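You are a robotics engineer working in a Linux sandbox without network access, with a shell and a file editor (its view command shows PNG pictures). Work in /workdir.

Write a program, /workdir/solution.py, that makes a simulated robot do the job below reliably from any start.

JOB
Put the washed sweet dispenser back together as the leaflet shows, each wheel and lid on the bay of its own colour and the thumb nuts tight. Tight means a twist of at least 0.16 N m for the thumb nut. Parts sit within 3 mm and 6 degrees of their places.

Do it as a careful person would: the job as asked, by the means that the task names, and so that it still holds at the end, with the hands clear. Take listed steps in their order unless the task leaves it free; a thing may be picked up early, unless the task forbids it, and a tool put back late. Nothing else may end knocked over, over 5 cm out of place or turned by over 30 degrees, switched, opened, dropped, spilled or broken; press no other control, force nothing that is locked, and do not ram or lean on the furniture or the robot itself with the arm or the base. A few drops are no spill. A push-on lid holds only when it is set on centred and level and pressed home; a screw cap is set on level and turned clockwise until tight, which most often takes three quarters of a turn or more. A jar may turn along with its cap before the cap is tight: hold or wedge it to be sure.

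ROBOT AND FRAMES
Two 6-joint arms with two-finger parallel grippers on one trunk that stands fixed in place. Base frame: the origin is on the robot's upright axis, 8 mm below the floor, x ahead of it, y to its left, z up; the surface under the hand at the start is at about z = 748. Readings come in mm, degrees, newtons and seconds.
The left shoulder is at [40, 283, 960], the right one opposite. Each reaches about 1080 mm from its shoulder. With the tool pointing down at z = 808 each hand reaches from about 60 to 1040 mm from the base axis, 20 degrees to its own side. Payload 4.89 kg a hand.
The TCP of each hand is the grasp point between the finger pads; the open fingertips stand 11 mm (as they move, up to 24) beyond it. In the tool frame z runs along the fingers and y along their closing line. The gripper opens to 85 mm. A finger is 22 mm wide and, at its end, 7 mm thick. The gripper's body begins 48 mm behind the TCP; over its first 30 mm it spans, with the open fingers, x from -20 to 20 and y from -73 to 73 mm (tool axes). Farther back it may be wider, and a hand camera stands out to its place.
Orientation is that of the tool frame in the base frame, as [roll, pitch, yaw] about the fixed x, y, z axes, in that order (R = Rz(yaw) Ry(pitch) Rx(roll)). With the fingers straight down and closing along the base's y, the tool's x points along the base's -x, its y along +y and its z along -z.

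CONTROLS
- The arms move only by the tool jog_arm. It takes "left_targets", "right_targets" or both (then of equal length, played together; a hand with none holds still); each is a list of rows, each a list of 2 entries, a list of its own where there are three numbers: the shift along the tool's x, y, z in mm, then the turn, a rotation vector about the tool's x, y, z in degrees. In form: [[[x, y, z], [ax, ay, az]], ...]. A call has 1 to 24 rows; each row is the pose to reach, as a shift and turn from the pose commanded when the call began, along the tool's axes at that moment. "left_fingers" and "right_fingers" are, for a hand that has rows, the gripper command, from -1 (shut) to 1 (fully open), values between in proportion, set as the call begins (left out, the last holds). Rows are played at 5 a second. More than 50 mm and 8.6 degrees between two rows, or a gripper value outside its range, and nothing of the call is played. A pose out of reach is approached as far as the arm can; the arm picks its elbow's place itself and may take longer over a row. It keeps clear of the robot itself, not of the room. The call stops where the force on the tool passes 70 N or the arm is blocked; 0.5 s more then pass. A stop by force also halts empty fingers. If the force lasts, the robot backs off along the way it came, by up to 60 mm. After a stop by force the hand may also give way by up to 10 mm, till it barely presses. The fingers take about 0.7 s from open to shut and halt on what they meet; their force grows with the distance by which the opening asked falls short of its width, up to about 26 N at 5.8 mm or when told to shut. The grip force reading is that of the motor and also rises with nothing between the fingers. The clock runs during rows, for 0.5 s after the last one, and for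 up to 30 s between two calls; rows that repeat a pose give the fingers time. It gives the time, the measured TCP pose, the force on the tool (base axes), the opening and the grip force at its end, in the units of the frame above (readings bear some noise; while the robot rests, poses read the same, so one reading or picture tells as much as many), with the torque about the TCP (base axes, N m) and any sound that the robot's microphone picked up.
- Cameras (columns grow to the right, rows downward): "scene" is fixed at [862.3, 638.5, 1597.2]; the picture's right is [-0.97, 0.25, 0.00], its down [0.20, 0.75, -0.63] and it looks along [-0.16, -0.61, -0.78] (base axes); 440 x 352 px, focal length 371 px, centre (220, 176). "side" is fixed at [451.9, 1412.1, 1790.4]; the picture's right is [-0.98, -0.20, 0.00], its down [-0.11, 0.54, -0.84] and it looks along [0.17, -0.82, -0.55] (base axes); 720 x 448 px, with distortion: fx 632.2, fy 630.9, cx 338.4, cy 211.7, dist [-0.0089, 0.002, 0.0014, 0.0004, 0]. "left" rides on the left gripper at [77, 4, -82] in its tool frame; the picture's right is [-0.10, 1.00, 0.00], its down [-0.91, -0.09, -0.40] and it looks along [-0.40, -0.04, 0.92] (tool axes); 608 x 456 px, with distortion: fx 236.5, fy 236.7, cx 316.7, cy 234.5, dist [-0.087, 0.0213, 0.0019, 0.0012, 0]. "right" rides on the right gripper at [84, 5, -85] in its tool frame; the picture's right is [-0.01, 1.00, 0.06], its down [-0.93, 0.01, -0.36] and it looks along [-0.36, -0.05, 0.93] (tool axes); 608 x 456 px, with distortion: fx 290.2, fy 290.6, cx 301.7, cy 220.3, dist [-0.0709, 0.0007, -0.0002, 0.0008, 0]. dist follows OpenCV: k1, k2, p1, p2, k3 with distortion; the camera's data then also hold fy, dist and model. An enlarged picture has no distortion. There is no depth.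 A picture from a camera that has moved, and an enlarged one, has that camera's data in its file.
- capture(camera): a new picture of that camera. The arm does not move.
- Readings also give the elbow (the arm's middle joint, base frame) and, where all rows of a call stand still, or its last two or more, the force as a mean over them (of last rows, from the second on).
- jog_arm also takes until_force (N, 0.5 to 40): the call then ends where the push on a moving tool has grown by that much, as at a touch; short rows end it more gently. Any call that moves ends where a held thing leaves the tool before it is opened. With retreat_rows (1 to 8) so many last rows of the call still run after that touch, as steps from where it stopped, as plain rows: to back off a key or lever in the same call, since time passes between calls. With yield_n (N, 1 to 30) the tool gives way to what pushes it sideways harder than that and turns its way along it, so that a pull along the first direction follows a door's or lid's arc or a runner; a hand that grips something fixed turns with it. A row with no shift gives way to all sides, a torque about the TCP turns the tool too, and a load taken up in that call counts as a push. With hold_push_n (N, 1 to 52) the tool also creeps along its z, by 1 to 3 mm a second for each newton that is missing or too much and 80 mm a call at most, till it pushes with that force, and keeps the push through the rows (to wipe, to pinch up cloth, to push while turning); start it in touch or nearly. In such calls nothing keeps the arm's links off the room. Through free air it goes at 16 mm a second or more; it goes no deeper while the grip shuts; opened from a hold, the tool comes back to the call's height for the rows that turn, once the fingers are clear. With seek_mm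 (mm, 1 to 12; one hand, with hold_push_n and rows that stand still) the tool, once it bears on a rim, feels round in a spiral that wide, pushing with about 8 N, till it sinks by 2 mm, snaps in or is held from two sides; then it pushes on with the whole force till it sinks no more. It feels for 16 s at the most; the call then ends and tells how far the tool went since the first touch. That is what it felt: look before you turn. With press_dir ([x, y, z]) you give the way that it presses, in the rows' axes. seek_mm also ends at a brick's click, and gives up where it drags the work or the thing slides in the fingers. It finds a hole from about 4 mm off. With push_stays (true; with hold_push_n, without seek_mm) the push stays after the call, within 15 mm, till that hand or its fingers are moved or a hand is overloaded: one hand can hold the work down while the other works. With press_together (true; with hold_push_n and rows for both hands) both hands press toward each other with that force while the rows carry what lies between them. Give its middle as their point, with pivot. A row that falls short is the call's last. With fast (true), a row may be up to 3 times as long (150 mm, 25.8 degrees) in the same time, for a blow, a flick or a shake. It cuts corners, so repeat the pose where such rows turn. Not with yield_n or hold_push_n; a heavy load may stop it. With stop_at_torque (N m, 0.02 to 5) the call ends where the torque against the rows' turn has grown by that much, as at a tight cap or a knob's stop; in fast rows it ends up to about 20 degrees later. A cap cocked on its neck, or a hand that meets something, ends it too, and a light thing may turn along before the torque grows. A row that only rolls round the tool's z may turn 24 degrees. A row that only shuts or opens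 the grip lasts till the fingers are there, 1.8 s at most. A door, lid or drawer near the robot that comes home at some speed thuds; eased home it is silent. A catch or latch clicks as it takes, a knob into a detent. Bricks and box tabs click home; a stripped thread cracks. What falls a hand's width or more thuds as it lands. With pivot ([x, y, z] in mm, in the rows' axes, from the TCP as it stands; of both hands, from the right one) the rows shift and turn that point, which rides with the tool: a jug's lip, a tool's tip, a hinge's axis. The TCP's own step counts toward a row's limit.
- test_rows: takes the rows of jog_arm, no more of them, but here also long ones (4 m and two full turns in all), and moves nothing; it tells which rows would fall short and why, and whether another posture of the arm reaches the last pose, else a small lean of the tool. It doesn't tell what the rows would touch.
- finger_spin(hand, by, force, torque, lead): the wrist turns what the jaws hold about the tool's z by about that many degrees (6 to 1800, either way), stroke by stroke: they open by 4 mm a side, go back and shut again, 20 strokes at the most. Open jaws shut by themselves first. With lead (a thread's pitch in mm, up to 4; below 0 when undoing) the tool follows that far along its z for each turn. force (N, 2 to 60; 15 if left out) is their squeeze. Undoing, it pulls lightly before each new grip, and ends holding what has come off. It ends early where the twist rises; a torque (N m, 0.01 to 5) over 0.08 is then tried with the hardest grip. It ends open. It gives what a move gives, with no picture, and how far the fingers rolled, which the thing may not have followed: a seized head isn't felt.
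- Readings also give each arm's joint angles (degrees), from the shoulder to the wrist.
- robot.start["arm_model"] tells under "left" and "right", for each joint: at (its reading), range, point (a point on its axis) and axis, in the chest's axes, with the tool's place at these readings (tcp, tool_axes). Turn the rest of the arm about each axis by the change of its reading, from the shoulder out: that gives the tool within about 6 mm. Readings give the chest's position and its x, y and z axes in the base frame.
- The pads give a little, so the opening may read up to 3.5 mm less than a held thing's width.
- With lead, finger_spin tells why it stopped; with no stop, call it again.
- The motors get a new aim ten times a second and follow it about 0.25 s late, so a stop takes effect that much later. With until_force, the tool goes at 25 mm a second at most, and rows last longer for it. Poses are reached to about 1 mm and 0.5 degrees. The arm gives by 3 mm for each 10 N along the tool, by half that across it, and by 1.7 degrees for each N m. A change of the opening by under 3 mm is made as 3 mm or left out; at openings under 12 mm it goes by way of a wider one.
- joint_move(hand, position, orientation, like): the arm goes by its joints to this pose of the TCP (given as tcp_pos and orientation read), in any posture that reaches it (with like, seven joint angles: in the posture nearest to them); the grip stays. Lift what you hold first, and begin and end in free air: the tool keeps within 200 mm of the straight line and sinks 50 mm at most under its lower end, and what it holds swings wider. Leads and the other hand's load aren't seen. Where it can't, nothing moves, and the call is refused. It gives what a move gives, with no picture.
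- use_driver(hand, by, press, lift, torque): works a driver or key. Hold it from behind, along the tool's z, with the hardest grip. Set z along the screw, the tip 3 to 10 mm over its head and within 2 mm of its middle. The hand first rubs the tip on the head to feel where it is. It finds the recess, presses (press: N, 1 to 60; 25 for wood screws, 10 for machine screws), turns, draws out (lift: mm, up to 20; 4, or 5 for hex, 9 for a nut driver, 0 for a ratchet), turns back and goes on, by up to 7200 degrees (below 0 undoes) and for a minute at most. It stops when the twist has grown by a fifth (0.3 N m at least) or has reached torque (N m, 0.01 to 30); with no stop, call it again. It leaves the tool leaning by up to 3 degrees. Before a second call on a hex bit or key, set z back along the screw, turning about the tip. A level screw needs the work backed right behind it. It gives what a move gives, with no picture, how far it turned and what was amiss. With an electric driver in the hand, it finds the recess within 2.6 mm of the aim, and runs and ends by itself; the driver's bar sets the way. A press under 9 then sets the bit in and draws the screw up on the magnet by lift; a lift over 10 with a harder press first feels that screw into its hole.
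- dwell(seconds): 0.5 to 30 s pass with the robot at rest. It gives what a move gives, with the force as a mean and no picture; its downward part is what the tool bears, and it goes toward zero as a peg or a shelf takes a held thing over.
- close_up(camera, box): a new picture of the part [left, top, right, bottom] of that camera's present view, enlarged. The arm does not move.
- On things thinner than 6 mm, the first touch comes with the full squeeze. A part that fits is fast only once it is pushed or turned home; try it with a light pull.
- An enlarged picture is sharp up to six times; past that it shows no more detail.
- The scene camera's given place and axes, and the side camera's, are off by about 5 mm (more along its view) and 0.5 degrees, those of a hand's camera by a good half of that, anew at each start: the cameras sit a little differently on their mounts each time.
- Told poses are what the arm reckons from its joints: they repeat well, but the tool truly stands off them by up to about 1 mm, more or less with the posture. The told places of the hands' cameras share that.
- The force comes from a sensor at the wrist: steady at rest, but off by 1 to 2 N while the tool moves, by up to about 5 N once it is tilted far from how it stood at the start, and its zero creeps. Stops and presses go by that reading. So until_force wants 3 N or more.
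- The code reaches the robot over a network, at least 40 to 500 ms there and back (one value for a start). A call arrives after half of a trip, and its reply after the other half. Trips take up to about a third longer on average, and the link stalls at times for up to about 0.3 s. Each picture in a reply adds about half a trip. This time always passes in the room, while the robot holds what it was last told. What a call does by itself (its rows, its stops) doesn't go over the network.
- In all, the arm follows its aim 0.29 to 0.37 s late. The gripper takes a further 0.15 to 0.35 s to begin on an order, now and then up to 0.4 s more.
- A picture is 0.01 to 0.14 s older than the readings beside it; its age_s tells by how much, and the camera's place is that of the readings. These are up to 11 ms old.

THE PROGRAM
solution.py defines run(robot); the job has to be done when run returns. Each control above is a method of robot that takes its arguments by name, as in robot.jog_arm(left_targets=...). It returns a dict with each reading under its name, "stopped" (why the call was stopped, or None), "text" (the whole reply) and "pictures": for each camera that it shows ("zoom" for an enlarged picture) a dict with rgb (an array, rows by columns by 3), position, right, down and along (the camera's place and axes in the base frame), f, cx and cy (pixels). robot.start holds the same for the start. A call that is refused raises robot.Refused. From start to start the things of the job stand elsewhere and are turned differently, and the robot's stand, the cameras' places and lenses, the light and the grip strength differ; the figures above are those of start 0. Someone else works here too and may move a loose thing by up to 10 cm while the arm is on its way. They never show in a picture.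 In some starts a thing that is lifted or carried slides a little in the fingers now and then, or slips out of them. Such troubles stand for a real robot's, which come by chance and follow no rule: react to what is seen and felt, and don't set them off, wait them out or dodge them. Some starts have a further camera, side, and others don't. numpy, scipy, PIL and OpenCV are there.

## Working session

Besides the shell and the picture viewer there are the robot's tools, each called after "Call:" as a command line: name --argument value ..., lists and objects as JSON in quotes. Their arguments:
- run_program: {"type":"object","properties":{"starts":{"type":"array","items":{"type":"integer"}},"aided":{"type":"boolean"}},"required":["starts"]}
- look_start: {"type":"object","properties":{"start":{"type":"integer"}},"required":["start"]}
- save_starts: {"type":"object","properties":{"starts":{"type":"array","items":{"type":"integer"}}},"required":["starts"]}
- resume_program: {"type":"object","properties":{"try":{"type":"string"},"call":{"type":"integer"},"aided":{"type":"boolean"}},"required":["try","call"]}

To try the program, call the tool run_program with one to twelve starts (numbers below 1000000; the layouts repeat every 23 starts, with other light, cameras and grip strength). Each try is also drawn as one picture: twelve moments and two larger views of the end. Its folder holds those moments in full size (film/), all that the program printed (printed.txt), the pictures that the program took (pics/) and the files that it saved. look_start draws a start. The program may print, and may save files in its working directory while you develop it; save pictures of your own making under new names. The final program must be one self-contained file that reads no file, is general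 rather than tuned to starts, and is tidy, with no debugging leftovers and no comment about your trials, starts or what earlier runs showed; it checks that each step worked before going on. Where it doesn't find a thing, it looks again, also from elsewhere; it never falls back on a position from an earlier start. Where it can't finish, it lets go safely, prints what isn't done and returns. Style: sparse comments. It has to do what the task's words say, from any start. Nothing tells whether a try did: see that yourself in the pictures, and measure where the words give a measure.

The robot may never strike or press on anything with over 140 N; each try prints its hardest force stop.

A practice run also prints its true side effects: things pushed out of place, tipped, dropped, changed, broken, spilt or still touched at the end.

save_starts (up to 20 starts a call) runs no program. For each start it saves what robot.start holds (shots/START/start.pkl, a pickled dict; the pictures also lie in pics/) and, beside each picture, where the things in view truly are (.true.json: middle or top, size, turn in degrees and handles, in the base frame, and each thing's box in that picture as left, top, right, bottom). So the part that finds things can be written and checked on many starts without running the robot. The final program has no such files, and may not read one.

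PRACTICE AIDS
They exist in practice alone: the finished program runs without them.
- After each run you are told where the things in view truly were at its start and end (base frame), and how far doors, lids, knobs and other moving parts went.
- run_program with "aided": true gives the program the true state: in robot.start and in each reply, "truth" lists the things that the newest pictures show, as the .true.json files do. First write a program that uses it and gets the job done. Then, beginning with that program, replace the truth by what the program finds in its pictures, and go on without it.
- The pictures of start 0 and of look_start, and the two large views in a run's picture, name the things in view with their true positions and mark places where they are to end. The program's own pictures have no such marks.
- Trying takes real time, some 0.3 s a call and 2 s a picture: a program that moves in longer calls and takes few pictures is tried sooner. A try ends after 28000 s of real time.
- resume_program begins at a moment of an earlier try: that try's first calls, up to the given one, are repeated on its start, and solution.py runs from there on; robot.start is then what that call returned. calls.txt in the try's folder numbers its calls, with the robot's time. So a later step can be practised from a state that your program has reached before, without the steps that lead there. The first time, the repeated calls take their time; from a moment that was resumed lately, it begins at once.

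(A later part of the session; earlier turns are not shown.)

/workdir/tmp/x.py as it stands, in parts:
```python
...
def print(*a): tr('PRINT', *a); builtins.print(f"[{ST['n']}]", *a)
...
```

Call:
run_program --starts '[205,207,208,212,198,195]'

```text
start 205: the program ran to its end; ended at 1505 s after 478 calls; force stops 0; side effects: none; picture: runs/042_start205/film.png
truly, at the start (base frame, mm): catch cup middle [723.0, -562.0, 759.0], turned 124.0 degrees; spout middle [608.0, -172.0, 758.0], turned -139.0 degrees; portion wheel middle [711.0, -477.0, 750.0], turned 157.0 degrees; hopper middle [896.0, -119.0, 784.0], turned -82.0 degrees; hopper lid middle [813.0, -577.0, 753.0], turned 104.0 degrees; catch cup middle [744.0, -27.0, 759.0], turned -169.0 degrees; spout middle [580.0, -235.0, 758.0], turned -105.0 degrees; portion wheel middle [633.0, -545.0, 750.0], turned 151.0 degrees; hopper middle [807.0, -470.0, 784.0], turned -48.0 degrees; hopper lid middle [681.0, -3.0, 753.0], turned 164.0 degrees; catch cup middle [588.0, -323.0, 759.0], turned -27.0 degrees; spout middle [848.0, -345.0, 758.0], turned -161.0 degrees; portion wheel middle [644.0, -87.0, 750.0], turned -174.0 degrees; hopper middle [1085.0, -116.0, 784.0], turned 161.0 degrees; hopper lid middle [889.0, -34.0, 753.0], turned -4.0 degrees; thumb nut middle [883.0, -279.0, 749.0], turned -58.0 degrees
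truly, at the end (base frame, mm): catch cup middle [678.0, -298.0, 767.0], turned 129.0 degrees; spout middle [741.0, -138.0, 807.0], turned -105.0 degrees; portion wheel middle [794.0, -152.0, 835.0], turned 14.0 degrees; hopper middle [749.0, -317.0, 887.0], turned -77.0 degrees; hopper lid middle [794.0, -152.0, 935.0], turned 108.0 degrees; catch cup middle [701.0, -215.0, 767.0], turned -164.0 degrees; spout middle [695.0, -304.0, 807.0], turned -105.0 degrees; portion wheel middle [771.0, -235.0, 835.0], turned 15.0 degrees; hopper middle [794.0, -153.0, 887.0], turned -43.0 degrees; hopper lid middle [770.0, -235.0, 935.0], turned 170.0 degrees; catch cup middle [724.0, -133.0, 767.0], turned -32.0 degrees; spout middle [718.0, -221.0, 807.0], turned -105.0 degrees; portion wheel middle [749.0, -317.0, 835.0], turned 134.0 degrees; hopper middle [770.0, -235.0, 887.0], turned 173.0 degrees; hopper lid middle [749.0, -318.0, 935.0], turned -19.0 degrees; thumb nut middle [793.0, -152.0, 955.0], turned -151.0 degrees
The dispenser is assembled.

start 207: the program ran to its end; ended at 2965 s after 995 calls; force stops 0; side effects: none; picture: runs/042_start207/film.png
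truly, at the start (base frame, mm): catch cup middle [637.0, -151.0, 766.0], turned 17.0 degrees; spout middle [918.0, -112.0, 765.0], turned 17.0 degrees; portion wheel middle [916.0, -313.0, 758.0], turned 168.0 degrees; hopper middle [976.0, -8.0, 793.0], turned -56.0 degrees; hopper lid middle [630.0, -1.0, 760.0], turned -58.0 degrees; catch cup middle [903.0, 249.0, 766.0], turned 23.0 degrees; spout middle [660.0, 170.0, 765.0], turned -165.0 degrees; portion wheel middle [847.0, 167.0, 758.0], turned -92.0 degrees; hopper middle [911.0, -189.0, 793.0], turned 139.0 degrees; hopper lid middle [779.0, -233.0, 760.0], turned -115.0 degrees; catch cup middle [651.0, 91.0, 766.0], turned 9.0 degrees; spout middle [637.0, -78.0, 765.0], turned -139.0 degrees; portion wheel middle [696.0, 296.0, 758.0], turned -34.0 degrees; hopper middle [1007.0, 203.0, 793.0], turned 78.0 degrees; hopper lid middle [679.0, -273.0, 760.0], turned 142.0 degrees; thumb nut middle [793.0, 292.0, 757.0], turned -29.0 degrees
truly, at the end (base frame, mm): catch cup middle [738.0, -103.0, 775.0], turned 37.0 degrees; spout middle [775.0, -17.0, 817.0], turned -100.0 degrees; portion wheel middle [848.0, 61.0, 847.0], turned 140.0 degrees; hopper middle [847.0, 60.0, 902.0], turned -57.0 degrees; hopper lid middle [847.0, 60.0, 952.0], turned -59.0 degrees; catch cup middle [755.0, -15.0, 775.0], turned 23.0 degrees; spout middle [791.0, 71.0, 817.0], turned -100.0 degrees; portion wheel middle [832.0, -28.0, 847.0], turned -100.0 degrees; hopper middle [815.0, -116.0, 902.0], turned 139.0 degrees; hopper lid middle [831.0, -28.0, 952.0], turned -115.0 degrees; catch cup middle [771.0, 75.0, 775.0], turned 9.0 degrees; spout middle [758.0, -107.0, 817.0], turned -100.0 degrees; portion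 wheel middle [815.0, -117.0, 847.0], turned -100.0 degrees; hopper middle [830.0, -28.0, 902.0], turned 68.0 degrees; hopper lid middle [815.0, -117.0, 952.0], turned 142.0 degrees; thumb nut middle [847.0, 61.0, 978.0], turned 55.0 degrees
Setback: the hopper is not where it was.
Setback: row 1 steps farther than a row can; nothing moved.
Setback: a nut was not found.
Setback: a nut was not found.
Not done: nut of the red bay.

start 208: the program ran to its end; ended at 1362 s after 393 calls; force stops 0; side effects: none; picture: runs/042_start208/film.png
truly, at the start (base frame, mm): catch cup middle [653.0, -382.0, 761.0], turned -59.0 degrees; spout middle [999.0, -354.0, 760.0], turned 164.0 degrees; portion wheel middle [748.0, -364.0, 753.0], turned 112.0 degrees; hopper middle [899.0, -356.0, 787.0], turned 3.0 degrees; hopper lid middle [897.0, -257.0, 755.0], turned -163.0 degrees; catch cup middle [612.0, -117.0, 761.0], turned 4.0 degrees; spout middle [695.0, -72.0, 760.0], turned 169.0 degrees; portion wheel middle [962.0, -206.0, 753.0], turned 79.0 degrees; hopper middle [455.0, -352.0, 787.0], turned -28.0 degrees; hopper lid middle [415.0, -199.0, 755.0], turned 126.0 degrees; catch cup middle [750.0, -117.0, 761.0], turned -30.0 degrees; spout middle [560.0, -70.0, 760.0], turned 168.0 degrees; portion wheel middle [876.0, -142.0, 753.0], turned 71.0 degrees; hopper middle [1003.0, -99.0, 787.0], turned 61.0 degrees; hopper lid middle [504.0, -198.0, 755.0], turned 95.0 degrees; thumb nut middle [610.0, -36.0, 752.0], turned 4.0 degrees
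truly, at the end (base frame, mm): catch cup middle [775.0, -187.0, 769.0], turned -18.0 degrees; spout middle [775.0, -206.0, 810.0], turned 180.0 degrees; portion wheel middle [776.0, -261.0, 838.0], turned 60.0 degrees; hopper middle [602.0, -261.0, 891.0], turned 3.0 degrees; hopper lid middle [775.0, -261.0, 939.0], turned -164.0 degrees; catch cup middle [602.0, -187.0, 769.0], turned 4.0 degrees; spout middle [602.0, -206.0, 810.0], turned 180.0 degrees; portion wheel middle [689.0, -261.0, 838.0], turned 59.0 degrees; hopper middle [689.0, -261.0, 891.0], turned -26.0 degrees; hopper lid middle [689.0, -261.0, 939.0], turned 126.0 degrees; catch cup middle [689.0, -187.0, 769.0], turned -33.0 degrees; spout middle [689.0, -206.0, 810.0], turned 180.0 degrees; portion wheel middle [602.0, -262.0, 838.0], turned 61.0 degrees; hopper middle [775.0, -262.0, 891.0], turned 47.0 degrees; hopper lid middle [602.0, -260.0, 939.0], turned 100.0 degrees; thumb nut middle [602.0, -261.0, 959.0], turned -49.0 degrees
The dispenser is assembled.

start 212: the program ran to its end; ended at 1489 s after 466 calls; force stops 0; side effects: none; picture: runs/042_start212/film.png
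truly, at the start (base frame, mm): catch cup middle [546.0, -302.0, 751.0], turned 110.0 degrees; spout middle [711.0, 144.0, 750.0], turned -152.0 degrees; portion wheel middle [729.0, -200.0, 743.0], turned -140.0 degrees; hopper middle [951.0, -109.0, 776.0], turned 64.0 degrees; hopper lid middle [660.0, 106.0, 745.0], turned 53.0 degrees; catch cup middle [1077.0, -173.0, 751.0], turned 149.0 degrees; spout middle [857.0, 88.0, 750.0], turned 101.0 degrees; portion wheel middle [775.0, 144.0, 743.0], turned -136.0 degrees; hopper middle [795.0, -171.0, 776.0], turned 51.0 degrees; hopper lid middle [432.0, -99.0, 745.0], turned -8.0 degrees; catch cup middle [500.0, -87.0, 751.0], turned 26.0 degrees; spout middle [591.0, 82.0, 750.0], turned -131.0 degrees; portion wheel middle [580.0, -217.0, 743.0], turned -13.0 degrees; hopper middle [988.0, 44.0, 776.0], turned 100.0 degrees; hopper lid middle [497.0, -201.0, 745.0], turned 115.0 degrees; thumb nut middle [913.0, 33.0, 742.0], turned -163.0 degrees
truly, at the end (base frame, mm): catch cup middle [701.0, -8.0, 759.0], turned 107.0 degrees; spout middle [635.0, -62.0, 798.0], turned -153.0 degrees; portion wheel middle [806.0, -34.0, 825.0], turned -153.0 degrees; hopper middle [659.0, -108.0, 875.0], turned 60.0 degrees; hopper lid middle [806.0, -34.0, 921.0], turned 50.0 degrees; catch cup middle [626.0, -46.0, 759.0], turned 87.0 degrees; spout middle [709.0, -24.0, 798.0], turned -153.0 degrees; portion wheel middle [732.0, -71.0, 825.0], turned -153.0 degrees; hopper middle [733.0, -71.0, 875.0], turned 51.0 degrees; hopper lid middle [732.0, -72.0, 921.0], turned -11.0 degrees; catch cup middle [774.0, 29.0, 759.0], turned 1.0 degrees; spout middle [783.0, 14.0, 798.0], turned -153.0 degrees; portion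 wheel middle [659.0, -108.0, 825.0], turned -33.0 degrees; hopper middle [806.0, -34.0, 875.0], turned 68.0 degrees; hopper lid middle [659.0, -108.0, 921.0], turned 112.0 degrees; thumb nut middle [806.0, -34.0, 941.0], turned 167.0 degrees
The dispenser is assembled.

start 198: the program ran to its end; ended at 1753 s after 495 calls; force stops 0; side effects: none; picture: runs/042_start198/film.png
truly, at the start (base frame, mm): catch cup middle [591.0, -297.0, 765.0], turned 79.0 degrees; spout middle [951.0, 56.0, 763.0], turned 26.0 degrees; portion wheel middle [800.0, 303.0, 756.0], turned -179.0 degrees; hopper middle [937.0, -49.0, 792.0], turned 171.0 degrees; hopper lid middle [842.0, 223.0, 759.0], turned -179.0 degrees; catch cup middle [664.0, 111.0, 765.0], turned -141.0 degrees; spout middle [634.0, 20.0, 763.0], turned -84.0 degrees; portion wheel middle [698.0, 267.0, 756.0], turned -178.0 degrees; hopper middle [915.0, -199.0, 792.0], turned 76.0 degrees; hopper lid middle [784.0, -195.0, 759.0], turned 115.0 degrees; catch cup middle [679.0, -303.0, 765.0], turned -98.0 degrees; spout middle [637.0, -38.0, 763.0], turned -93.0 degrees; portion wheel middle [682.0, -227.0, 756.0], turned -162.0 degrees; hopper middle [909.0, 295.0, 792.0], turned 127.0 degrees; hopper lid middle [806.0, -288.0, 759.0], turned 170.0 degrees; thumb nut middle [640.0, 190.0, 755.0], turned 95.0 degrees
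truly, at the end (base frame, mm): catch cup middle [757.0, 22.0, 773.0], turned 73.0 degrees; spout middle [768.0, -71.0, 816.0], turned -95.0 degrees; portion wheel middle [842.0, 107.0, 846.0], turned 145.0 degrees; hopper middle [835.0, 16.0, 902.0], turned 166.0 degrees; hopper lid middle [842.0, 107.0, 953.0], turned 176.0 degrees; catch cup middle [765.0, 113.0, 773.0], turned -145.0 degrees; spout middle [776.0, 21.0, 816.0], turned -95.0 degrees; portion wheel middle [834.0, 15.0, 846.0], turned 145.0 degrees; hopper middle [826.0, -75.0, 902.0], turned 73.0 degrees; hopper lid middle [834.0, 15.0, 953.0], turned 120.0 degrees; catch cup middle [749.0, -70.0, 773.0], turned -72.0 degrees; spout middle [784.0, 112.0, 816.0], turned -95.0 degrees; portion wheel middle [827.0, -76.0, 846.0], turned 145.0 degrees; hopper middle [842.0, 107.0, 902.0], turned 122.0 degrees; hopper lid middle [826.0, -76.0, 953.0], turned 165.0 degrees; thumb nut middle [842.0, 107.0, 974.0], turned -73.0 degrees
The dispenser is assembled.

start 195: the program ran to its end; ended at 1433 s after 399 calls; force stops 0; side effects: none; picture: runs/042_start195/film.png
truly, at the start (base frame, mm): catch cup middle [679.0, -128.0, 751.0], turned -158.0 degrees; spout middle [881.0, -151.0, 750.0], turned 150.0 degrees; portion wheel middle [684.0, 419.0, 743.0], turned -134.0 degrees; hopper middle [943.0, 172.0, 775.0], turned -148.0 degrees; hopper lid middle [603.0, 241.0, 746.0], turned 70.0 degrees; catch cup middle [574.0, 406.0, 751.0], turned 92.0 degrees; spout middle [633.0, 130.0, 750.0], turned -72.0 degrees; portion wheel middle [671.0, 325.0, 743.0], turned -169.0 degrees; hopper middle [871.0, 343.0, 775.0], turned -179.0 degrees; hopper lid middle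 [839.0, -31.0, 746.0], turned -174.0 degrees; catch cup middle [651.0, 199.0, 751.0], turned 39.0 degrees; spout middle [628.0, -4.0, 750.0], turned -73.0 degrees; portion wheel middle [916.0, -4.0, 743.0], turned 5.0 degrees; hopper middle [836.0, 452.0, 775.0], turned -147.0 degrees; hopper lid middle [1061.0, -97.0, 746.0], turned 126.0 degrees; thumb nut middle [586.0, 153.0, 742.0], turned 151.0 degrees
truly, at the end (base frame, mm): catch cup middle [769.0, 240.0, 759.0], turned -155.0 degrees; spout middle [738.0, 83.0, 796.0], turned -107.0 degrees; portion wheel middle [834.0, 220.0, 823.0], turned -106.0 degrees; hopper middle [835.0, 220.0, 871.0], turned -146.0 degrees; hopper lid middle [834.0, 220.0, 916.0], turned 72.0 degrees; catch cup middle [721.0, 88.0, 759.0], turned 95.0 degrees; spout middle [762.0, 159.0, 796.0], turned -107.0 degrees; portion wheel middle [810.0, 143.0, 823.0], turned -106.0 degrees; hopper middle [811.0, 143.0, 871.0], turned 179.0 degrees; hopper lid middle [811.0, 144.0, 916.0], turned -172.0 degrees; catch cup middle [746.0, 163.0, 759.0], turned 42.0 degrees; spout middle [786.0, 235.0, 796.0], turned -107.0 degrees; portion wheel middle [787.0, 67.0, 823.0], turned 13.0 degrees; hopper middle [786.0, 67.0, 871.0], turned -145.0 degrees; hopper lid middle [786.0, 67.0, 916.0], turned 159.0 degrees; thumb nut middle [834.0, 221.0, 934.0], turned -42.0 degrees
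Setback: the left arm was stopped: out of reach.
The dispenser is assembled.
```

```bash
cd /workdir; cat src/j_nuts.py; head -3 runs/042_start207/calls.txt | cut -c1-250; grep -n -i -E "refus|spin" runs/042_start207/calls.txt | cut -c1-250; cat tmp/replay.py
```

```text
# ---------------------------------------------------------------- the thumb nuts

THREAD_PITCH, THREAD_RUN, TIGHT_TORQUE = 1.25, 8.3, 0.23


def free_stroke(bench, arm, foot):
    """How far the hand can turn the nut clockwise, in whole flats."""
    poses = np.array([placing_pose(arm, foot, arm.pose[3] - turn) for turn in range(10, 121, 10)])
    hand = arm.model.hand(arm.held_width, arm.held_width + RELEASE_PLAY)
    free = np.isfinite(pose_costs(arm.model, bench.obstacles(arm), poses, hand, least=3))
    return 30 * max(np.argmin(np.r_[free, False]) // 3, 1)


def stroke(arm, foot, heading, turns):
    return [raised(placing_pose(arm, foot, heading - turn), -THREAD_PITCH * turn / 360) for turn in turns]


def catch_thread(bench, arm):
    """Turns the nut under a light push; true if a pull then fails to lift it. The hand ends at its first heading."""
    grasp, foot, heading = arm.grasp, arm.held().foot, arm.pose[3]
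    rows = stroke(arm, foot, heading, np.r_[0, 0, 0, 0:free_stroke(bench, arm, foot) + 1:6])
    arm.play(rows, hold_push_n=8, press_dir=(-UP @ arm.axes).round(4).tolist(), yield_n=2, stop_at_torque=0.2)
    low = arm.pose
    arm.line(raised(low, 10), step=2, rest=1, until_force=5)
    check_grip(arm)
    caught = arm.position[2] - low[2] < 2.5
    rows = stroke(arm, arm.held().foot, heading, np.r_[wrap(heading - arm.pose[3]):0:-7.5, 0, 0])
    if caught:
        arm.fingers(arm.held_width + RELEASE_PLAY)
    arm.play(rows)
    arm.grasp = grasp
    return caught


def tighten(bench, arm, seat):
    """Runs the nut down; true if it takes the torque, and only after most of its thread."""
    grasp, sunk, tight = arm.grasp, 0.0, False
    for _ in range(5 if abs(arm.pose[4]) < 3 else 0):
        reply = arm.robot.finger_spin(hand=arm.side, by=1440, force=15, torque=TIGHT_TORQUE, lead=THREAD_PITCH)
        arm.read(reply)
        arm.grasp, sunk = grasp, sunk + THREAD_PITCH * reply.get("fingers rolled", 0) / 360
        if arm.stopped:
            tight = "rose to the torque" in arm.stopped
            break
    if not tight:
        tight, farther = tighten_by_strokes(bench, arm, seat)
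        arm.grasp, sunk = grasp, sunk + farther
    return tight and sunk > THREAD_RUN / 2


def tighten_by_strokes(bench, arm, seat):
    """For a leaning hand, which has to swing round the rod. Gives whether the nut is tight, and how far it went."""
    def twist():
        return arm.torque[2] + np.cross(arm.position - foot, arm.force)[2] / 1000

    foot, heading, idle = arm.held().foot, arm.pose[3], []
    rows = stroke(arm, foot, heading, np.arange(0, free_stroke(bench, arm, foot) + 1, 1.5))
    feed = rows[0][2] - rows[-1][2]
    for sunk in np.arange(0, 1.6 * THREAD_RUN, feed):
        way = [raised(row, -min(sunk, max(foot[2] - seat.foot[2], 0))) for row in rows]
        idle.append(twist())
        arm.fingers(0)
        arm.play(way[5::5] + way[-1:], stop_at_torque=0.12)
        at = int(np.clip(round(wrap(heading - arm.pose[3]) / 1.5), 0, len(way) - 1))
        twists = [twist() - np.median(idle)]
        while (len(twists) > 1 or arm.stopped) and at + 2 < len(way):
            at += 2
            arm.play(way[at - 1:at + 1] + way[at:at + 1])
            twists.append(twist() - np.median(idle))
            if min(twists[-2:]) > TIGHT_TORQUE or len(twists) > 6 and np.mean(twists[-4:]) > 0.85 * TIGHT_TORQUE:
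                return True, sunk
        arm.fingers(arm.held_width + RELEASE_PLAY)
        arm.play(way[at::-5] + way[:1] * 2)
    return False, sunk


1 1.4 s jog_arm
2 2.8 s jog_arm
3 2.9 s capture
376:376 982.4 s finger_spin
377:377 1047.5 s finger_spin
378:378 1085.5 s finger_spin
# replay.py RUN: rebuilds rec.pkl (start + first survey) for a clean run; needs shots/N
from rr import *
import sys
name=sys.argv[1]; d=f'/workdir/runs/{name}'; n=int(name.split('start')[1]); st=pickle.load(open(f'/workdir/shots/{n}/start.pkl','rb'))
files=sorted([f for f in glob.glob(d+'/pics/*.png') if not os.path.basename(f).startswith('000')],key=lambda f:int(os.path.basename(f).split('_')[0]))
def nxt():
    f=files.pop(0); p=json.load(open(f[:-3]+'json')); p={k:np.array(v) if isinstance(v,list) else v for k,v in p.items()}; p['rgb']=cv2.imread(f)[...,::-1].copy(); return p
r=Fake.__new__(Fake); r.start=st; r.r={k:v for k,v in st.items() if k!='pictures'}; r.t=r.calls=0
r.capture=lambda camera: dict(pictures={camera:nxt()}); r.close_up=lambda camera,box: dict(pictures=dict(zoom=nxt()))
b=Bench(r); b.survey()
fr=lambda f: f and (f.origin,f.yaw,f.scale); flat=lambda p: dict(kind=p.kind,foot=p.foot.copy(),yaw=p.yaw,colour=p.colour,score=p.score,bay=p.bay,lie=p.lie,astray=p.astray)
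S=dict(parts=[flat(p) for p in b.parts],base=fr(b.base),mat=fr(b.mat),leaflet=fr(b.leaflet),clutter=b.clutter,colours=b.colours,more=dict(doubts=[],tight=set()),arms={a.side:(a.slip,fr(a.base),a.pose,a.width) for a in b.arms})
pickle.dump([('start',0,st),('survey',50,S)],open(d+'/rec.pkl','wb')); print(len(b.parts),b.base,b.mat,b.leaflet)
open(d+'/trace.txt','a')
```

View /workdir/runs/042_start207/film.png

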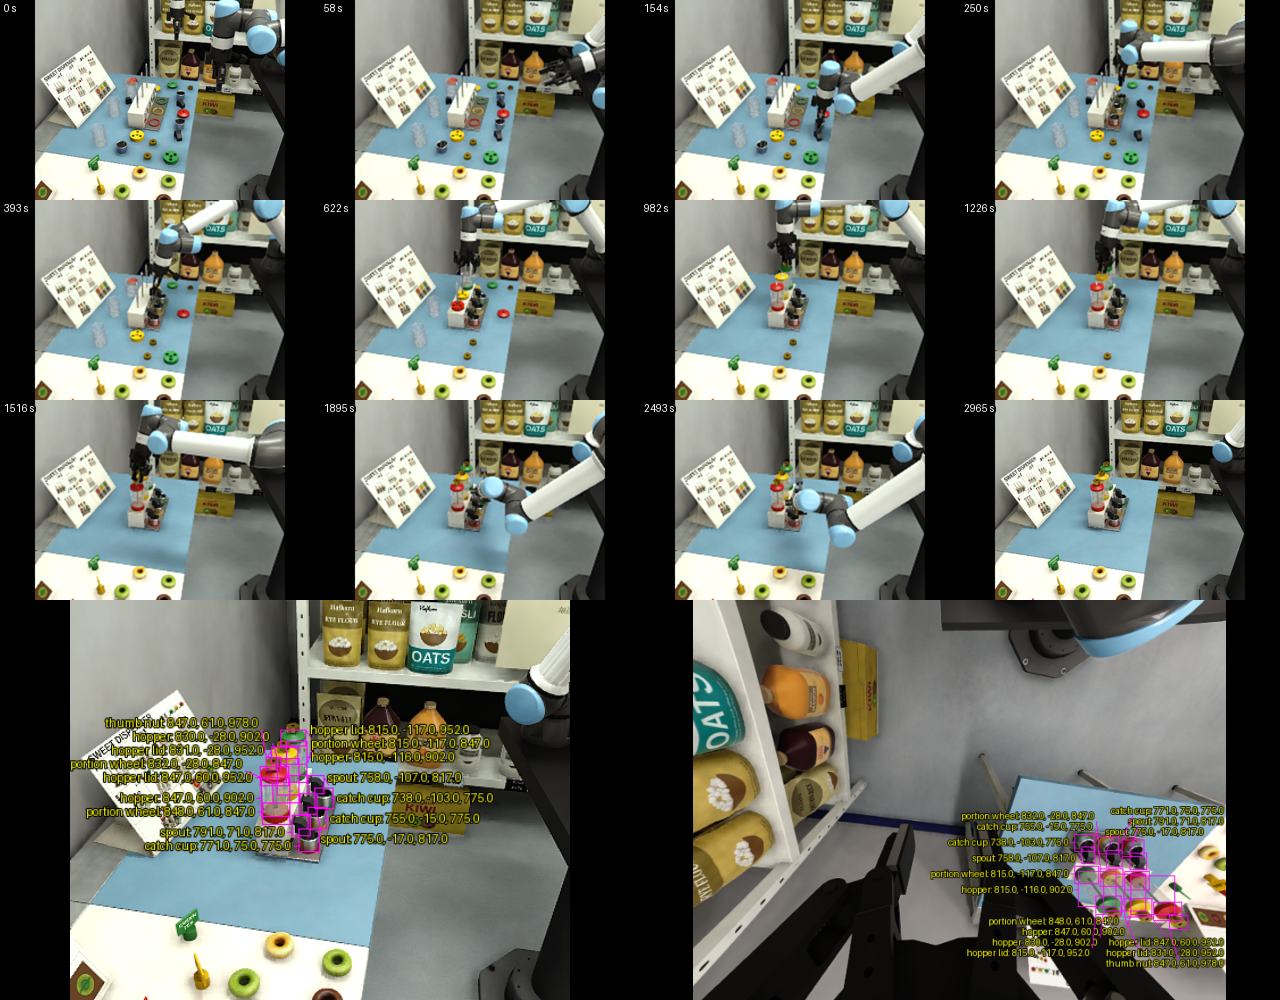

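Call:
save_starts --starts '[207,195]'

```text
shots/207: start.pkl, pics/000_scene.true.json, pics/000_right.true.json, pics/000_left.true.json, pics/000_side.true.json
shots/195: start.pkl, pics/000_scene.true.json, pics/000_right.true.json, pics/000_left.true.json, pics/000_side.true.json
```

```bash
cd /workdir; ls runs/042_start207 runs/042_start207/film; awk '$4!="jog_arm"{if(n>12)print "   ..." n " jogs before " $0; n=0} $4=="jog_arm"{n++}' runs/042_start207/calls.txt; cat src/c_space.py
```

```text
runs/042_start207:
calls.txt
film
film.png
pics
printed.txt
solution.py

runs/042_start207/film:
00_0s.png
01_58s.png
02_154s.png
03_250s.png
04_393s.png
05_622s.png
06_982s.png
07_1226s.png
08_1516s.png
09_1895s.png
10_2493s.png
11_2965s.png
   ...141 jogs before 533 1465.0 s close_up
   ...107 jogs before 649 1708.3 s close_up
# ---------------------------------------------------------------- arm and room models

UPPER_ARM, FOREARM, WRIST_OFFSET, WRIST_LINK, TOOL_LENGTH = 425.0, 392.0, 134.0, 100.0, 242.0
PAD_SLACK = 5.0  # the pads may come this much nearer to things than the rest of the hand
TIGHT, ROOMY, FAR, ARMS_APART = 6.0, 14.0, 40.0, 68.0
LONG_LINK_SPHERES = 24


def fingertip(width):
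    """How far the pads reach beyond the TCP."""
    return float(np.interp(width, [0, 20, 30, 47, 60, 73, 85], [24.5, 24.6, 24.2, 22.3, 19.7, 16.0, 11.0]))


def beads(start, end, radius, count, xs=(0.0,)):
    line = np.linspace(start, end, count)
    return np.concatenate([np.c_[line + [x, 0, 0], np.full(count, radius)] for x in xs])


def sphere_gaps(a, b):
    """The least gap between two sets of spheres, row by row."""
    a, b = a[:, :, None], b[:, None]
    return (np.linalg.norm(a[..., :3] - b[..., :3], axis=-1) - a[..., 3] - b[..., 3]).min((1, 2))


class ArmModel:
    """Kinematics of one arm, and its shape as spheres (x, y, z, radius)."""

    def __init__(self, side, shoulder, camera_middle):
        self.sign = 1.0 if side == "right" else -1.0
        self.shoulder, self.caution = shoulder, 0.0
        ring = np.c_[28 * level(np.arange(0, 360, 30.0))[:, :2], np.full(12, -105.0), np.full(12, 11.0)]
        self.body = np.concatenate([
            ring, beads([0, 0, -138], [0, 0, -262], 42, 6),
            beads([0, -16, -58], [0, 16, -58], 10, 4, (-10, 10)), beads([0, -31, -82], [0, 31, -82], 12, 5, (-9, 9)),
            beads([-51, -9, -88], [-51, 9, -88], 7, 3), beads([-46, 0, -98], [-46, 0, -112], 16, 2),
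            beads([45, 0, -121], [65, 0, -112], 10, 3),
            beads(camera_middle - [0, 9, 0], camera_middle + [0, 9, 0], 19, 3)])

    @staticmethod
    def fingers(width, opening, slack=PAD_SLACK):
        """Spheres in the tool frame for fingers that move between width and opening."""
        tip, half = fingertip(width), opening / 2
        knuckle = fingertip(opening) - 50
        finger = np.concatenate([
            beads([0, half + 3.5, tip - 3.5], [0, half + 3.5, tip - 34], 3.5 - slack, 5, (-7.5, 0, 7.5)),
            beads([0, half + 7, tip - 13], [0, half + 7, tip - 44], 7 - slack, 5),
            beads([0, half + 20, knuckle], [0, 52 + opening / 7, knuckle - 48], 9, 6, (-6, 6)),
            beads([0, half + 8, knuckle + 3], [0, 14, -80], 7, 5, (-12, 12))])
        return np.concatenate([finger, finger * [1, -1, 1, 1]])

    def hand(self, width, opening):
        return np.concatenate([self.body, self.fingers(width, opening)])

    def solve(self, poses):
        """For each pose: its leeway to the joints' limits, the swing, elbow and roll angles, the links' spheres."""
        axes = tool_axes(poses)
        x, z = axes[..., 0], axes[..., 2]
        wrist = poses[:, :3] - TOOL_LENGTH * z - self.shoulder
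        span = np.hypot(wrist[:, 0], wrist[:, 1])
        swing = heading_of(wrist) - self.sign * np.degrees(np.arcsin(np.minimum(WRIST_OFFSET / span, 1)))
        out = level(swing)
        inward = self.sign * np.cross(UP, out)
        link = unit(self.sign * np.cross(z, inward))
        knuckle = wrist - WRIST_LINK * link
        far, high = (knuckle * out).sum(1), knuckle[:, 2]
        cosine = (far ** 2 + high ** 2 - UPPER_ARM ** 2 - FOREARM ** 2) / (2 * UPPER_ARM * FOREARM)
        bend = np.arccos(cosine.clip(-1, 1))
        lift = np.arctan2(far, high) - np.arctan2(FOREARM * np.sin(bend), UPPER_ARM + FOREARM * np.cos(bend))
        roll = np.degrees(np.arctan2((np.cross(x, link) * z).sum(1), -(link * x).sum(1)))
        elbow = UPPER_ARM * (out * np.sin(lift)[:, None] + UP * np.cos(lift)[:, None])
        bend, lift = np.degrees(bend), np.degrees(lift)
        stretch = UPPER_ARM + FOREARM - np.hypot(far, high)
        leeway = 4 * np.min([stretch, 147 - bend, 173 - abs(roll), lift + 34, 100 - abs(swing), far - 150,
                             92 - 100 * abs((z * inward).sum(1))], 0)
        near = knuckle - 127 * inward
        segments = [(138 * inward + 0.3 * elbow, 138 * inward + elbow, 62, 7),
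                    (elbow + 140 * inward, elbow + 25 * inward, 62, 3),
                    (elbow + 7 * inward, near, 67, 14), (near, knuckle, 46, 6), (knuckle, wrist, 46, 5)]
        segments += [(cap, cap, 54, 1) for cap in (near - 22 * inward, knuckle - 22 * link, wrist - 22 * z)]
        spheres = [np.c_[a + (b - a) * t + self.shoulder, np.full(len(poses), radius + self.caution)]
                   for a, b, radius, count in segments for t in np.linspace(0, 1, count)]
        return leeway, swing, bend, roll, np.stack(spheres, 1)

    def unwound(self, pose):
        """The pose with the heading that the wrist reaches without passing its stop."""
        swing = self.solve(pose[None])[1][0]
        return np.r_[pose[:3], swing + (pose[3] - swing) % 360, pose[4]]

    def winding(self, point, headings):
        swing = self.solve(np.r_[point, 0, 0][None])[1][0]
        return swing + (headings - swing) % 360

    @staticmethod
    def placed(poses, spheres):
        centres = poses[:, None, :3] + spheres[:, :3] @ tool_axes(poses).transpose(0, 2, 1)
        return np.concatenate([centres, np.broadcast_to(spheres[:, 3:], centres.shape[:2] + (1,))], -1)


class Obstacles:
    """A floor, shapes given by their distance functions, and the other arm's spheres."""

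    def __init__(self, floor):
        self.floor, self.shapes, self.balls = floor, [], None

    def post(self, top, radius):
        def distance(points):
            x, y, z = np.moveaxis(points - np.float32(top), -1, 0)
            return np.sqrt(np.maximum(np.sqrt(x * x + y * y) - float(radius), 0) ** 2 + np.maximum(z, 0) ** 2)

        self.shapes.append(distance)

    def box(self, frame, low, high, lie=UPRIGHT):
        axes = np.float32(turned(frame.yaw) @ lie.as_matrix())
        low, high = frame.scale * np.array(low), frame.scale * np.array(high)
        middle, half = np.float32(frame.origin + axes @ (low + high) / 2), np.float32((high - low) / 2)

        def distance(points):
            out = np.maximum(abs((points - middle) @ axes) - half, 0)
            return np.sqrt(np.einsum("...i,...i", out, out))

        self.shapes.append(distance)

    def gaps(self, spheres):
        """Clearance of each set of spheres (rows) from each obstacle (columns), up to FAR."""
        spheres = spheres.astype(np.float32)
        centres, radii = spheres[..., :3], spheres[..., 3]
        middles = centres.mean(1)
        bounds = (np.linalg.norm(centres - middles[:, None], axis=-1) + radii).max(1)
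        gaps = np.full((len(spheres), len(self.shapes) + 2), FAR)
        gaps[:, 0] = (centres[..., 2] - self.floor - radii).min(1)
        for column, distance in enumerate(self.shapes, 2):
            near = distance(middles) < bounds + FAR
            if near.any():
                away = distance(centres[near])
                gaps[near, column] = (away - radii[near] - 9 * (away == 0)).min(1)
        big = spheres[:, spheres[0, :, 3] > 15]
        if self.balls is not None and big.size:
            gaps[:, 1] = sphere_gaps(big, self.balls[None].astype(np.float32))
        return gaps


def survey_poses(model, obstacles, poses, hand):
    """Clearances from the floor, each obstacle, the arm itself and the end of its reach; elbow and roll angles."""
    leeway, _, bend, roll, links = model.solve(poses)
    gaps = np.full((len(poses), len(obstacles.shapes) + 4), -99.0)
    ok = leeway > -20
    if ok.any():
        held, links = model.placed(poses[ok], hand), links[ok]
        big = held[:, (hand[:, 3] > 15) & (hand[:, 2] > -150)]
        own = sphere_gaps(big, links[:, :LONG_LINK_SPHERES]) + 6
        gaps[ok] = np.c_[np.minimum(obstacles.gaps(links), obstacles.gaps(held)), own, leeway[ok]]
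    return gaps, bend, roll


def pose_costs(model, obstacles, poses, hand, rise=0.0, least=TIGHT):
    """How awkward each pose is, with a straight rise above it; inf where it can't be taken."""
    cost = np.zeros(len(poses))
    for height in {0.0, rise}:
        alive = np.isfinite(cost)
        if alive.any():
            gaps, bend, roll = survey_poses(model, obstacles, raised(poses[alive], height), hand)
            more = ((np.maximum(least + 12 - gaps, 0) ** 2).sum(1) / 40 + np.maximum(32 - bend, 0) ** 2 / 90
                    + np.maximum(abs(roll) - 150, 0) / 20)
            cost[alive] += np.where(gaps.min(1) >= least, more, np.inf)
    return cost


def pose_gap(a, b):
    """Roughly how far the hand's parts travel between two poses."""
    d = a - b
    return np.linalg.norm(d[..., :3], axis=-1) + 2.5 * np.hypot(d[..., 3], d[..., 4])


class Router:
    """Finds a free way between two poses, as legs: each a row of poses with their clearances."""

    def __init__(self, model, obstacles, hand, start, goal):
        self.model, self.obstacles, self.hand = model, obstacles, hand
        self.ends = [model.unwound(start), model.unwound(goal)]
        self.end_gaps = survey_poses(model, obstacles, np.array(self.ends), hand)[0]

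    def probe(self, a, b):
        """The leg from a to b and how many of its poses are free. Near its ends a way may be as narrow as they."""
        poses = np.linspace(a, b, int(pose_gap(a, b) / 8) + 2)
        gaps = survey_poses(self.model, self.obstacles, poses, self.hand)[0]
        needed = np.minimum(*(gap + 0.12 * pose_gap(poses, end)[:, None] for end, gap in zip(self.ends, self.end_gaps)))
        free = (gaps >= np.minimum(needed, ROOMY) - 1).all(1)
        return (poses, gaps[:, 1:].min(1)), np.argmin(np.r_[free, False])

    def shortest(self, stops):
        nodes = np.array(self.ends + stops)
        lengths = pose_gap(nodes[:, None], nodes[None]) + 15
        queue, done = [(0.0, 0.0, 0, 0)], {}
        while queue and 1 not in done:
            _, so_far, node, before = heapq.heappop(queue)
            if node not in done:
                leg, free = self.probe(nodes[before], nodes[node])
                if free == len(leg[0]):
                    done[node] = done[before] + [leg] if node else []
                    for other in set(range(len(nodes))) - set(done):
                        total = so_far + lengths[node, other]
                        heapq.heappush(queue, (total + lengths[other, 1], total, other, node))
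        return done.get(1)

    def explore(self, rng, allowed):
        """Stops along a way, from two random trees that grow toward each other."""
        start, goal = self.ends
        trees = [[[start]], [[goal]]]
        heights = min(start[2], goal[2]), max(start[2], goal[2], self.obstacles.floor + 300) + 40
        for turn in range(500):
            spread = np.array([60, 60, 0, 20, 5]) * (1 + turn / 200)
            target = start + np.clip(rng.uniform(-0.3, 1.3), 0, 1) * (goal - start) + spread * rng.normal(size=5)
            target[2], target[4] = rng.uniform(*heights), target[4] * min(rng.uniform(0, 2), 1)
            for second, tree in enumerate(trees[::(-1) ** turn] if allowed(target) or turn > 250 else ()):
                branch = min(tree, key=lambda branch: pose_gap(branch[-1], target))
                (poses, _), free = self.probe(branch[-1], target)
                if free < min(5, len(poses)):
                    break
                target = poses[-1 if free == len(poses) else free - 3]
                tree.append(branch + [target])
                if second and free == len(poses):
                    way = np.array(trees[0][-1] + trees[1][-1][-2::-1])
                    return list(way[1:-1]) + list((way[1:] + way[:-1]) / 2)
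        return []

    def route(self, rng, allowed):
        if (self.end_gaps[1, 1:] < 0).any():
            raise Trouble("there is no room for the arm")
        stops = [raised(end, up) + back * np.r_[unit(self.model.shoulder[:2] - end[:2]), 0, 0, 0] for end in self.ends
                 for up, back in ((50, 0), (120, 0), (220, 0), (70, 50), (160, 90), (260, 160))]
        stops += [np.r_[stop[:4], 15 * np.sign(stop[4])] for stop in stops
                  if abs(stop[4]) > 28 and stop[2] > self.obstacles.floor + 200]
        stops = list(filter(allowed, stops))
        legs = self.shortest(stops)
        for _ in range(2):
            legs = legs or self.shortest(stops + self.explore(rng, allowed))
        if not legs:
            raise Trouble("there is no free way for the arm")
        return legs
```

```bash
cd /workdir; cat > tmp/pl.py <<'EOF'
import sys,glob,json,os,numpy as np
d='/workdir/runs/'+sys.argv[1]
calls=[l.split() for l in open(d+'/calls.txt') if 'close_up' in l]
pics=sorted(glob.glob(d+'/pics/*_zoom.json'),key=lambda f:int(os.path.basename(f).split('_')[0]))
for c,f in list(zip(calls[-len(pics):],pics))[int(sys.argv[2]):int(sys.argv[3])]:
    p=json.load(open(f)); print(c[0],c[1],os.path.basename(f)[:3],np.round(p['position']).astype(int),np.round(p['along'],1),round(p['f']))
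EOF
python3 tmp/pl.py 042_start195 20 200 | paste - - | cut -c1-150
```

```text
53 113.9 069 [ 892  -11 1190] [ 0.1 -0.1 -1. ] 556	57 154.4 075 [483 439 944] [ 0.6 -0.3 -0.7] 265
59 162.0 077 [483 439 868] [ 0.6 -0.3 -0.7] 388	65 174.0 085 [629 115 944] [ 0.6 -0.2 -0.7] 414
73 192.1 094 [588 -96 943] [ 0.6 -0.3 -0.7] 263	75 198.8 097 [587 -96 870] [ 0.6 -0.3 -0.7] 390
81 210.4 104 [676 269 943] [ 0.6 -0.2 -0.7] 416	89 227.2 113 [567 245 944] [ 0.6 -0.4 -0.7] 263
91 233.9 116 [567 246 869] [ 0.6 -0.4 -0.7] 388	97 244.2 122 [660 207 944] [ 0.6 -0.3 -0.7] 414
106 263.5 133 [530 -35 933] [ 0.7  0.2 -0.7] 253	108 269.0 135 [530 -35 869] [ 0.7  0.2 -0.7] 391
114 280.4 142 [688 264 934] [ 0.6 -0.2 -0.7] 394	122 295.5 151 [536  97 934] [ 0.7  0.2 -0.7] 253
124 301.2 153 [535  97 868] [ 0.7  0.2 -0.7] 389	130 312.8 160 [666 188 934] [ 0.6 -0.2 -0.7] 394
141 339.2 172 [930 -61 932] [-0.3 -0.6 -0.8] 271	143 344.5 175 [928 -61 866] [-0.3 -0.6 -0.8] 386
150 359.8 182 [638 108 933] [ 0.6 -0.2 -0.8] 392	159 382.8 193 [922  17 972] [ 0.  0. -1.] 301
161 388.6 195 [920  16 898] [ 0.  0. -1.] 390	167 400.6 201 [ 788   91 1096] [ 0.  0. -1.] 399
177 430.0 213 [667 406 974] [ 0. -0. -1.] 294	179 436.3 215 [668 406 898] [ 0. -0. -1.] 393
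185 448.8 222 [ 825  203 1097] [ 0. -0. -1.] 401	193 469.4 230 [671 302 974] [ 0.  0. -1.] 296
195 474.7 233 [671 303 899] [ 0.  0. -1.] 394	201 487.6 239 [ 830  133 1097] [ 0.  0. -1.] 401
208 513.8 247 [ 808  524 1000] [ 0.1 -0.5 -0.9] 334	210 519.1 249 [807 524 933] [ 0.1 -0.5 -0.9] 453
216 533.2 256 [ 756  138 1121] [ 0.2 -0.5 -0.9] 459	224 554.2 264 [ 936  388 1000] [-0.4 -0.3 -0.9] 336
226 558.8 267 [935 387 935] [-0.4 -0.3 -0.9] 457	232 571.6 273 [ 876  185 1122] [-0.4 -0.2 -0.9] 457
240 592.8 282 [881 245 982] [ 0.4 -0.5 -0.7] 304	242 597.4 284 [881 244 916] [ 0.4 -0.5 -0.7] 434
248 609.5 290 [ 769  289 1107] [ 0.4 -0.5 -0.7] 449	256 630.6 299 [603 309 956] [-0.  -0.4 -0.9] 280
258 635.2 301 [602 308 882] [-0.  -0.4 -0.9] 388	264 647.7 307 [ 831  286 1081] [-0.  -0.4 -0.9] 399
274 674.5 318 [846   3 972] [-0.  -0.1 -1. ] 304	276 679.2 320 [847   3 898] [-0.  -0.1 -1. ] 394
282 691.4 326 [ 815  179 1098] [-0.  -0.1 -1. ] 402	290 706.9 335 [1044 -103  978] [ 0.3  0.1 -0.9] 299
292 711.5 337 [1045 -102  905] [ 0.3  0.1 -0.9] 394	298 724.3 343 [ 773   56 1100] [ 0.2  0.3 -0.9] 405
310 753.8 356 [642  96 947] [-0.3  0.4 -0.9] 269	312 758.3 358 [641  95 872] [-0.3  0.4 -0.9] 385
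318 771.2 365 [ 888  161 1069] [-0.3  0.4 -0.9] 400	336 968.1 385 [ 816 -178  945] [-0.2  0.5 -0.9] 283
338 972.8 387 [ 817 -179  870] [-0.2  0.5 -0.9] 380	344 984.7 394 [ 809   -9 1069] [-0.1  0.5 -0.9] 396
359 1183.3 411 [ 820 -124  928] [ 0.6  0.2 -0.8] 267	361 1187.9 413 [ 820 -125  851] [ 0.6  0.2 -0.8] 372
367 1198.8 420 [ 567 -175  930] [ 0.6  0.1 -0.8] 397	377 1225.7 430 [ 584 -169  947] [ 0.5  0.  -0.9] 270
379 1230.4 432 [ 585 -170  872] [ 0.5  0.  -0.9] 384	385 1242.8 438 [ 733  126 1069] [ 0.5  0.1 -0.9] 399
```

```bash
cd /workdir; python3 tmp/pl.py 042_start195 0 21 | paste - - | cut -c1-150; head -30 runs/042_start195/calls.txt | paste - - - - -; cat tmp/fake.py; python3 -c "
import pickle
s=pickle.load(open('/workdir/shots/195/start.pkl','rb')); print({k:v for k,v in s.items() if 'left' in k})"
```

```text
8 13.4 010 [ 642 -164 1197] [-0.1  0.4 -0.9] 692	10 19.3 013 [ 485  304 1090] [ 0.8  0.  -0.6] 564
12 23.6 015 [ 637  -95 1240] [ 0.5  0.2 -0.8] 696	14 27.8 018 [ 554 -110 1089] [ 0.1  0.8 -0.6] 564
16 33.4 021 [ 550   41 1167] [ 0.3 -0.1 -1. ] 561	18 36.9 023 [ 598  313 1167] [ 0.3 -0.  -1. ] 573
23 56.7 030 [ 413  179 1144] [ 0.5  0.2 -0.8] 686	26 62.3 034 [ 443  -39 1143] [ 0.6  0.  -0.8] 710
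28 67.4 037 [ 624  155 1196] [-0.1 -0.1 -1. ] 558	30 70.9 039 [ 691  521 1129] [-0.2 -0.8 -0.6] 686
32 75.0 042 [ 738  441 1227] [ 0.4 -0.4 -0.8] 710	35 82.1 046 [ 547  -43 1120] [ 0.2  0.7 -0.7] 584
37 86.7 049 [ 896  340 1161] [ 0.1 -0.2 -1. ] 558	39 92.6 052 [ 666  -98 1202] [ 0.   0.1 -1. ] 556
41 95.2 054 [ 660   20 1202] [-0.   0.3 -1. ] 556	43 98.4 057 [ 639  229 1201] [-0.   0.3 -1. ] 556
45 101.6 059 [ 616  438 1202] [-0.   0.3 -1. ] 559	47 104.9 062 [ 868  535 1203] [-0.   0.1 -1. ] 556
49 108.0 064 [ 890  328 1205] [-0.   0.1 -1. ] 559	51 111.2 067 [ 910  117 1203] [-0.   0.1 -1. ] 559
53 113.9 069 [ 892  -11 1190] [ 0.1 -0.1 -1. ] 556	
1 1.3 s jog_arm	2 2.7 s jog_arm	3 3.0 s capture	4 3.2 s capture	5 3.5 s capture
6 8.1 s jog_arm	7 13.2 s jog_arm	8 13.4 s close_up	9 19.1 s jog_arm	10 19.3 s close_up
11 23.4 s jog_arm	12 23.6 s close_up	13 27.6 s jog_arm	14 27.8 s close_up	15 33.2 s jog_arm
16 33.4 s close_up	17 36.7 s jog_arm	18 36.9 s close_up	19 43.9 s jog_arm	20 47.5 s jog_arm
21 53.4 s jog_arm	22 56.5 s jog_arm	23 56.7 s close_up	24 59.2 s jog_arm	25 62.1 s jog_arm
26 62.3 s close_up	27 67.2 s jog_arm	28 67.4 s close_up	29 70.7 s jog_arm	30 70.9 s close_up
# kinematic stand-in for the robot: checks planning and call limits offline
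from src import *
class Fake:
    class Refused(Exception): pass
    def __init__(s,start):
        s.start=pickle.load(open(f'/workdir/shots/{start}/start.pkl','rb')); s.r={k:v for k,v in s.start.items() if k!='pictures'}; s.t=0; s.calls=0
    def jog_arm(s,**kw):
        for side in ('left','right'):
            rows=kw.get(side+'_targets')
            if rows is None: continue
            assert len(rows)<=24
            p=np.array(s.r[side+'_tcp_pos']); R=Rotation.from_euler('xyz',s.r[side+'_orientation'],degrees=True)
            last=(np.zeros(3),Rotation.identity())
            for sh,rv in rows:
                q=Rotation.from_rotvec(rv,degrees=True)
                assert np.linalg.norm(sh-last[0])<=50 and np.degrees((last[1].inv()*q).magnitude())<=8.6,(sh,rv,last)
                last=(np.array(sh),q)
            s.r[side+'_tcp_pos']=p+R.apply(last[0]); s.r[side+'_orientation']=(R*last[1]).as_euler('xyz',degrees=True)
            if side+'_fingers' in kw: s.r[side+'_width']=(kw[side+'_fingers']+1)*42.5 or getattr(s,'hold',0)
            s.t+=len(rows)/5+0.8; s.calls+=1
        return dict(s.r)
    def capture(s,camera): return s.start
    def close_up(s,camera,box):
        return dict(pictures=dict(zoom=dict(s.start['pictures'][camera])))
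{'left_tcp_pos': [676.0, 358.7, 1059.5], 'left_orientation': [180.0, 0.0, 179.9], 'left_contact_force': [0.0, 0.0, 0.0], 'left_wrist_torque': [0.0, 0.0, 0.0], 'left_width': 85.0, 'left_gripper_force': 0.1, 'left_joint angles': [-6.8, 16.1, 0.0, 83.7, 99.9, 90.0, -6.9], 'left_elbow': [178.0, 426.9, 1367.8]}
```

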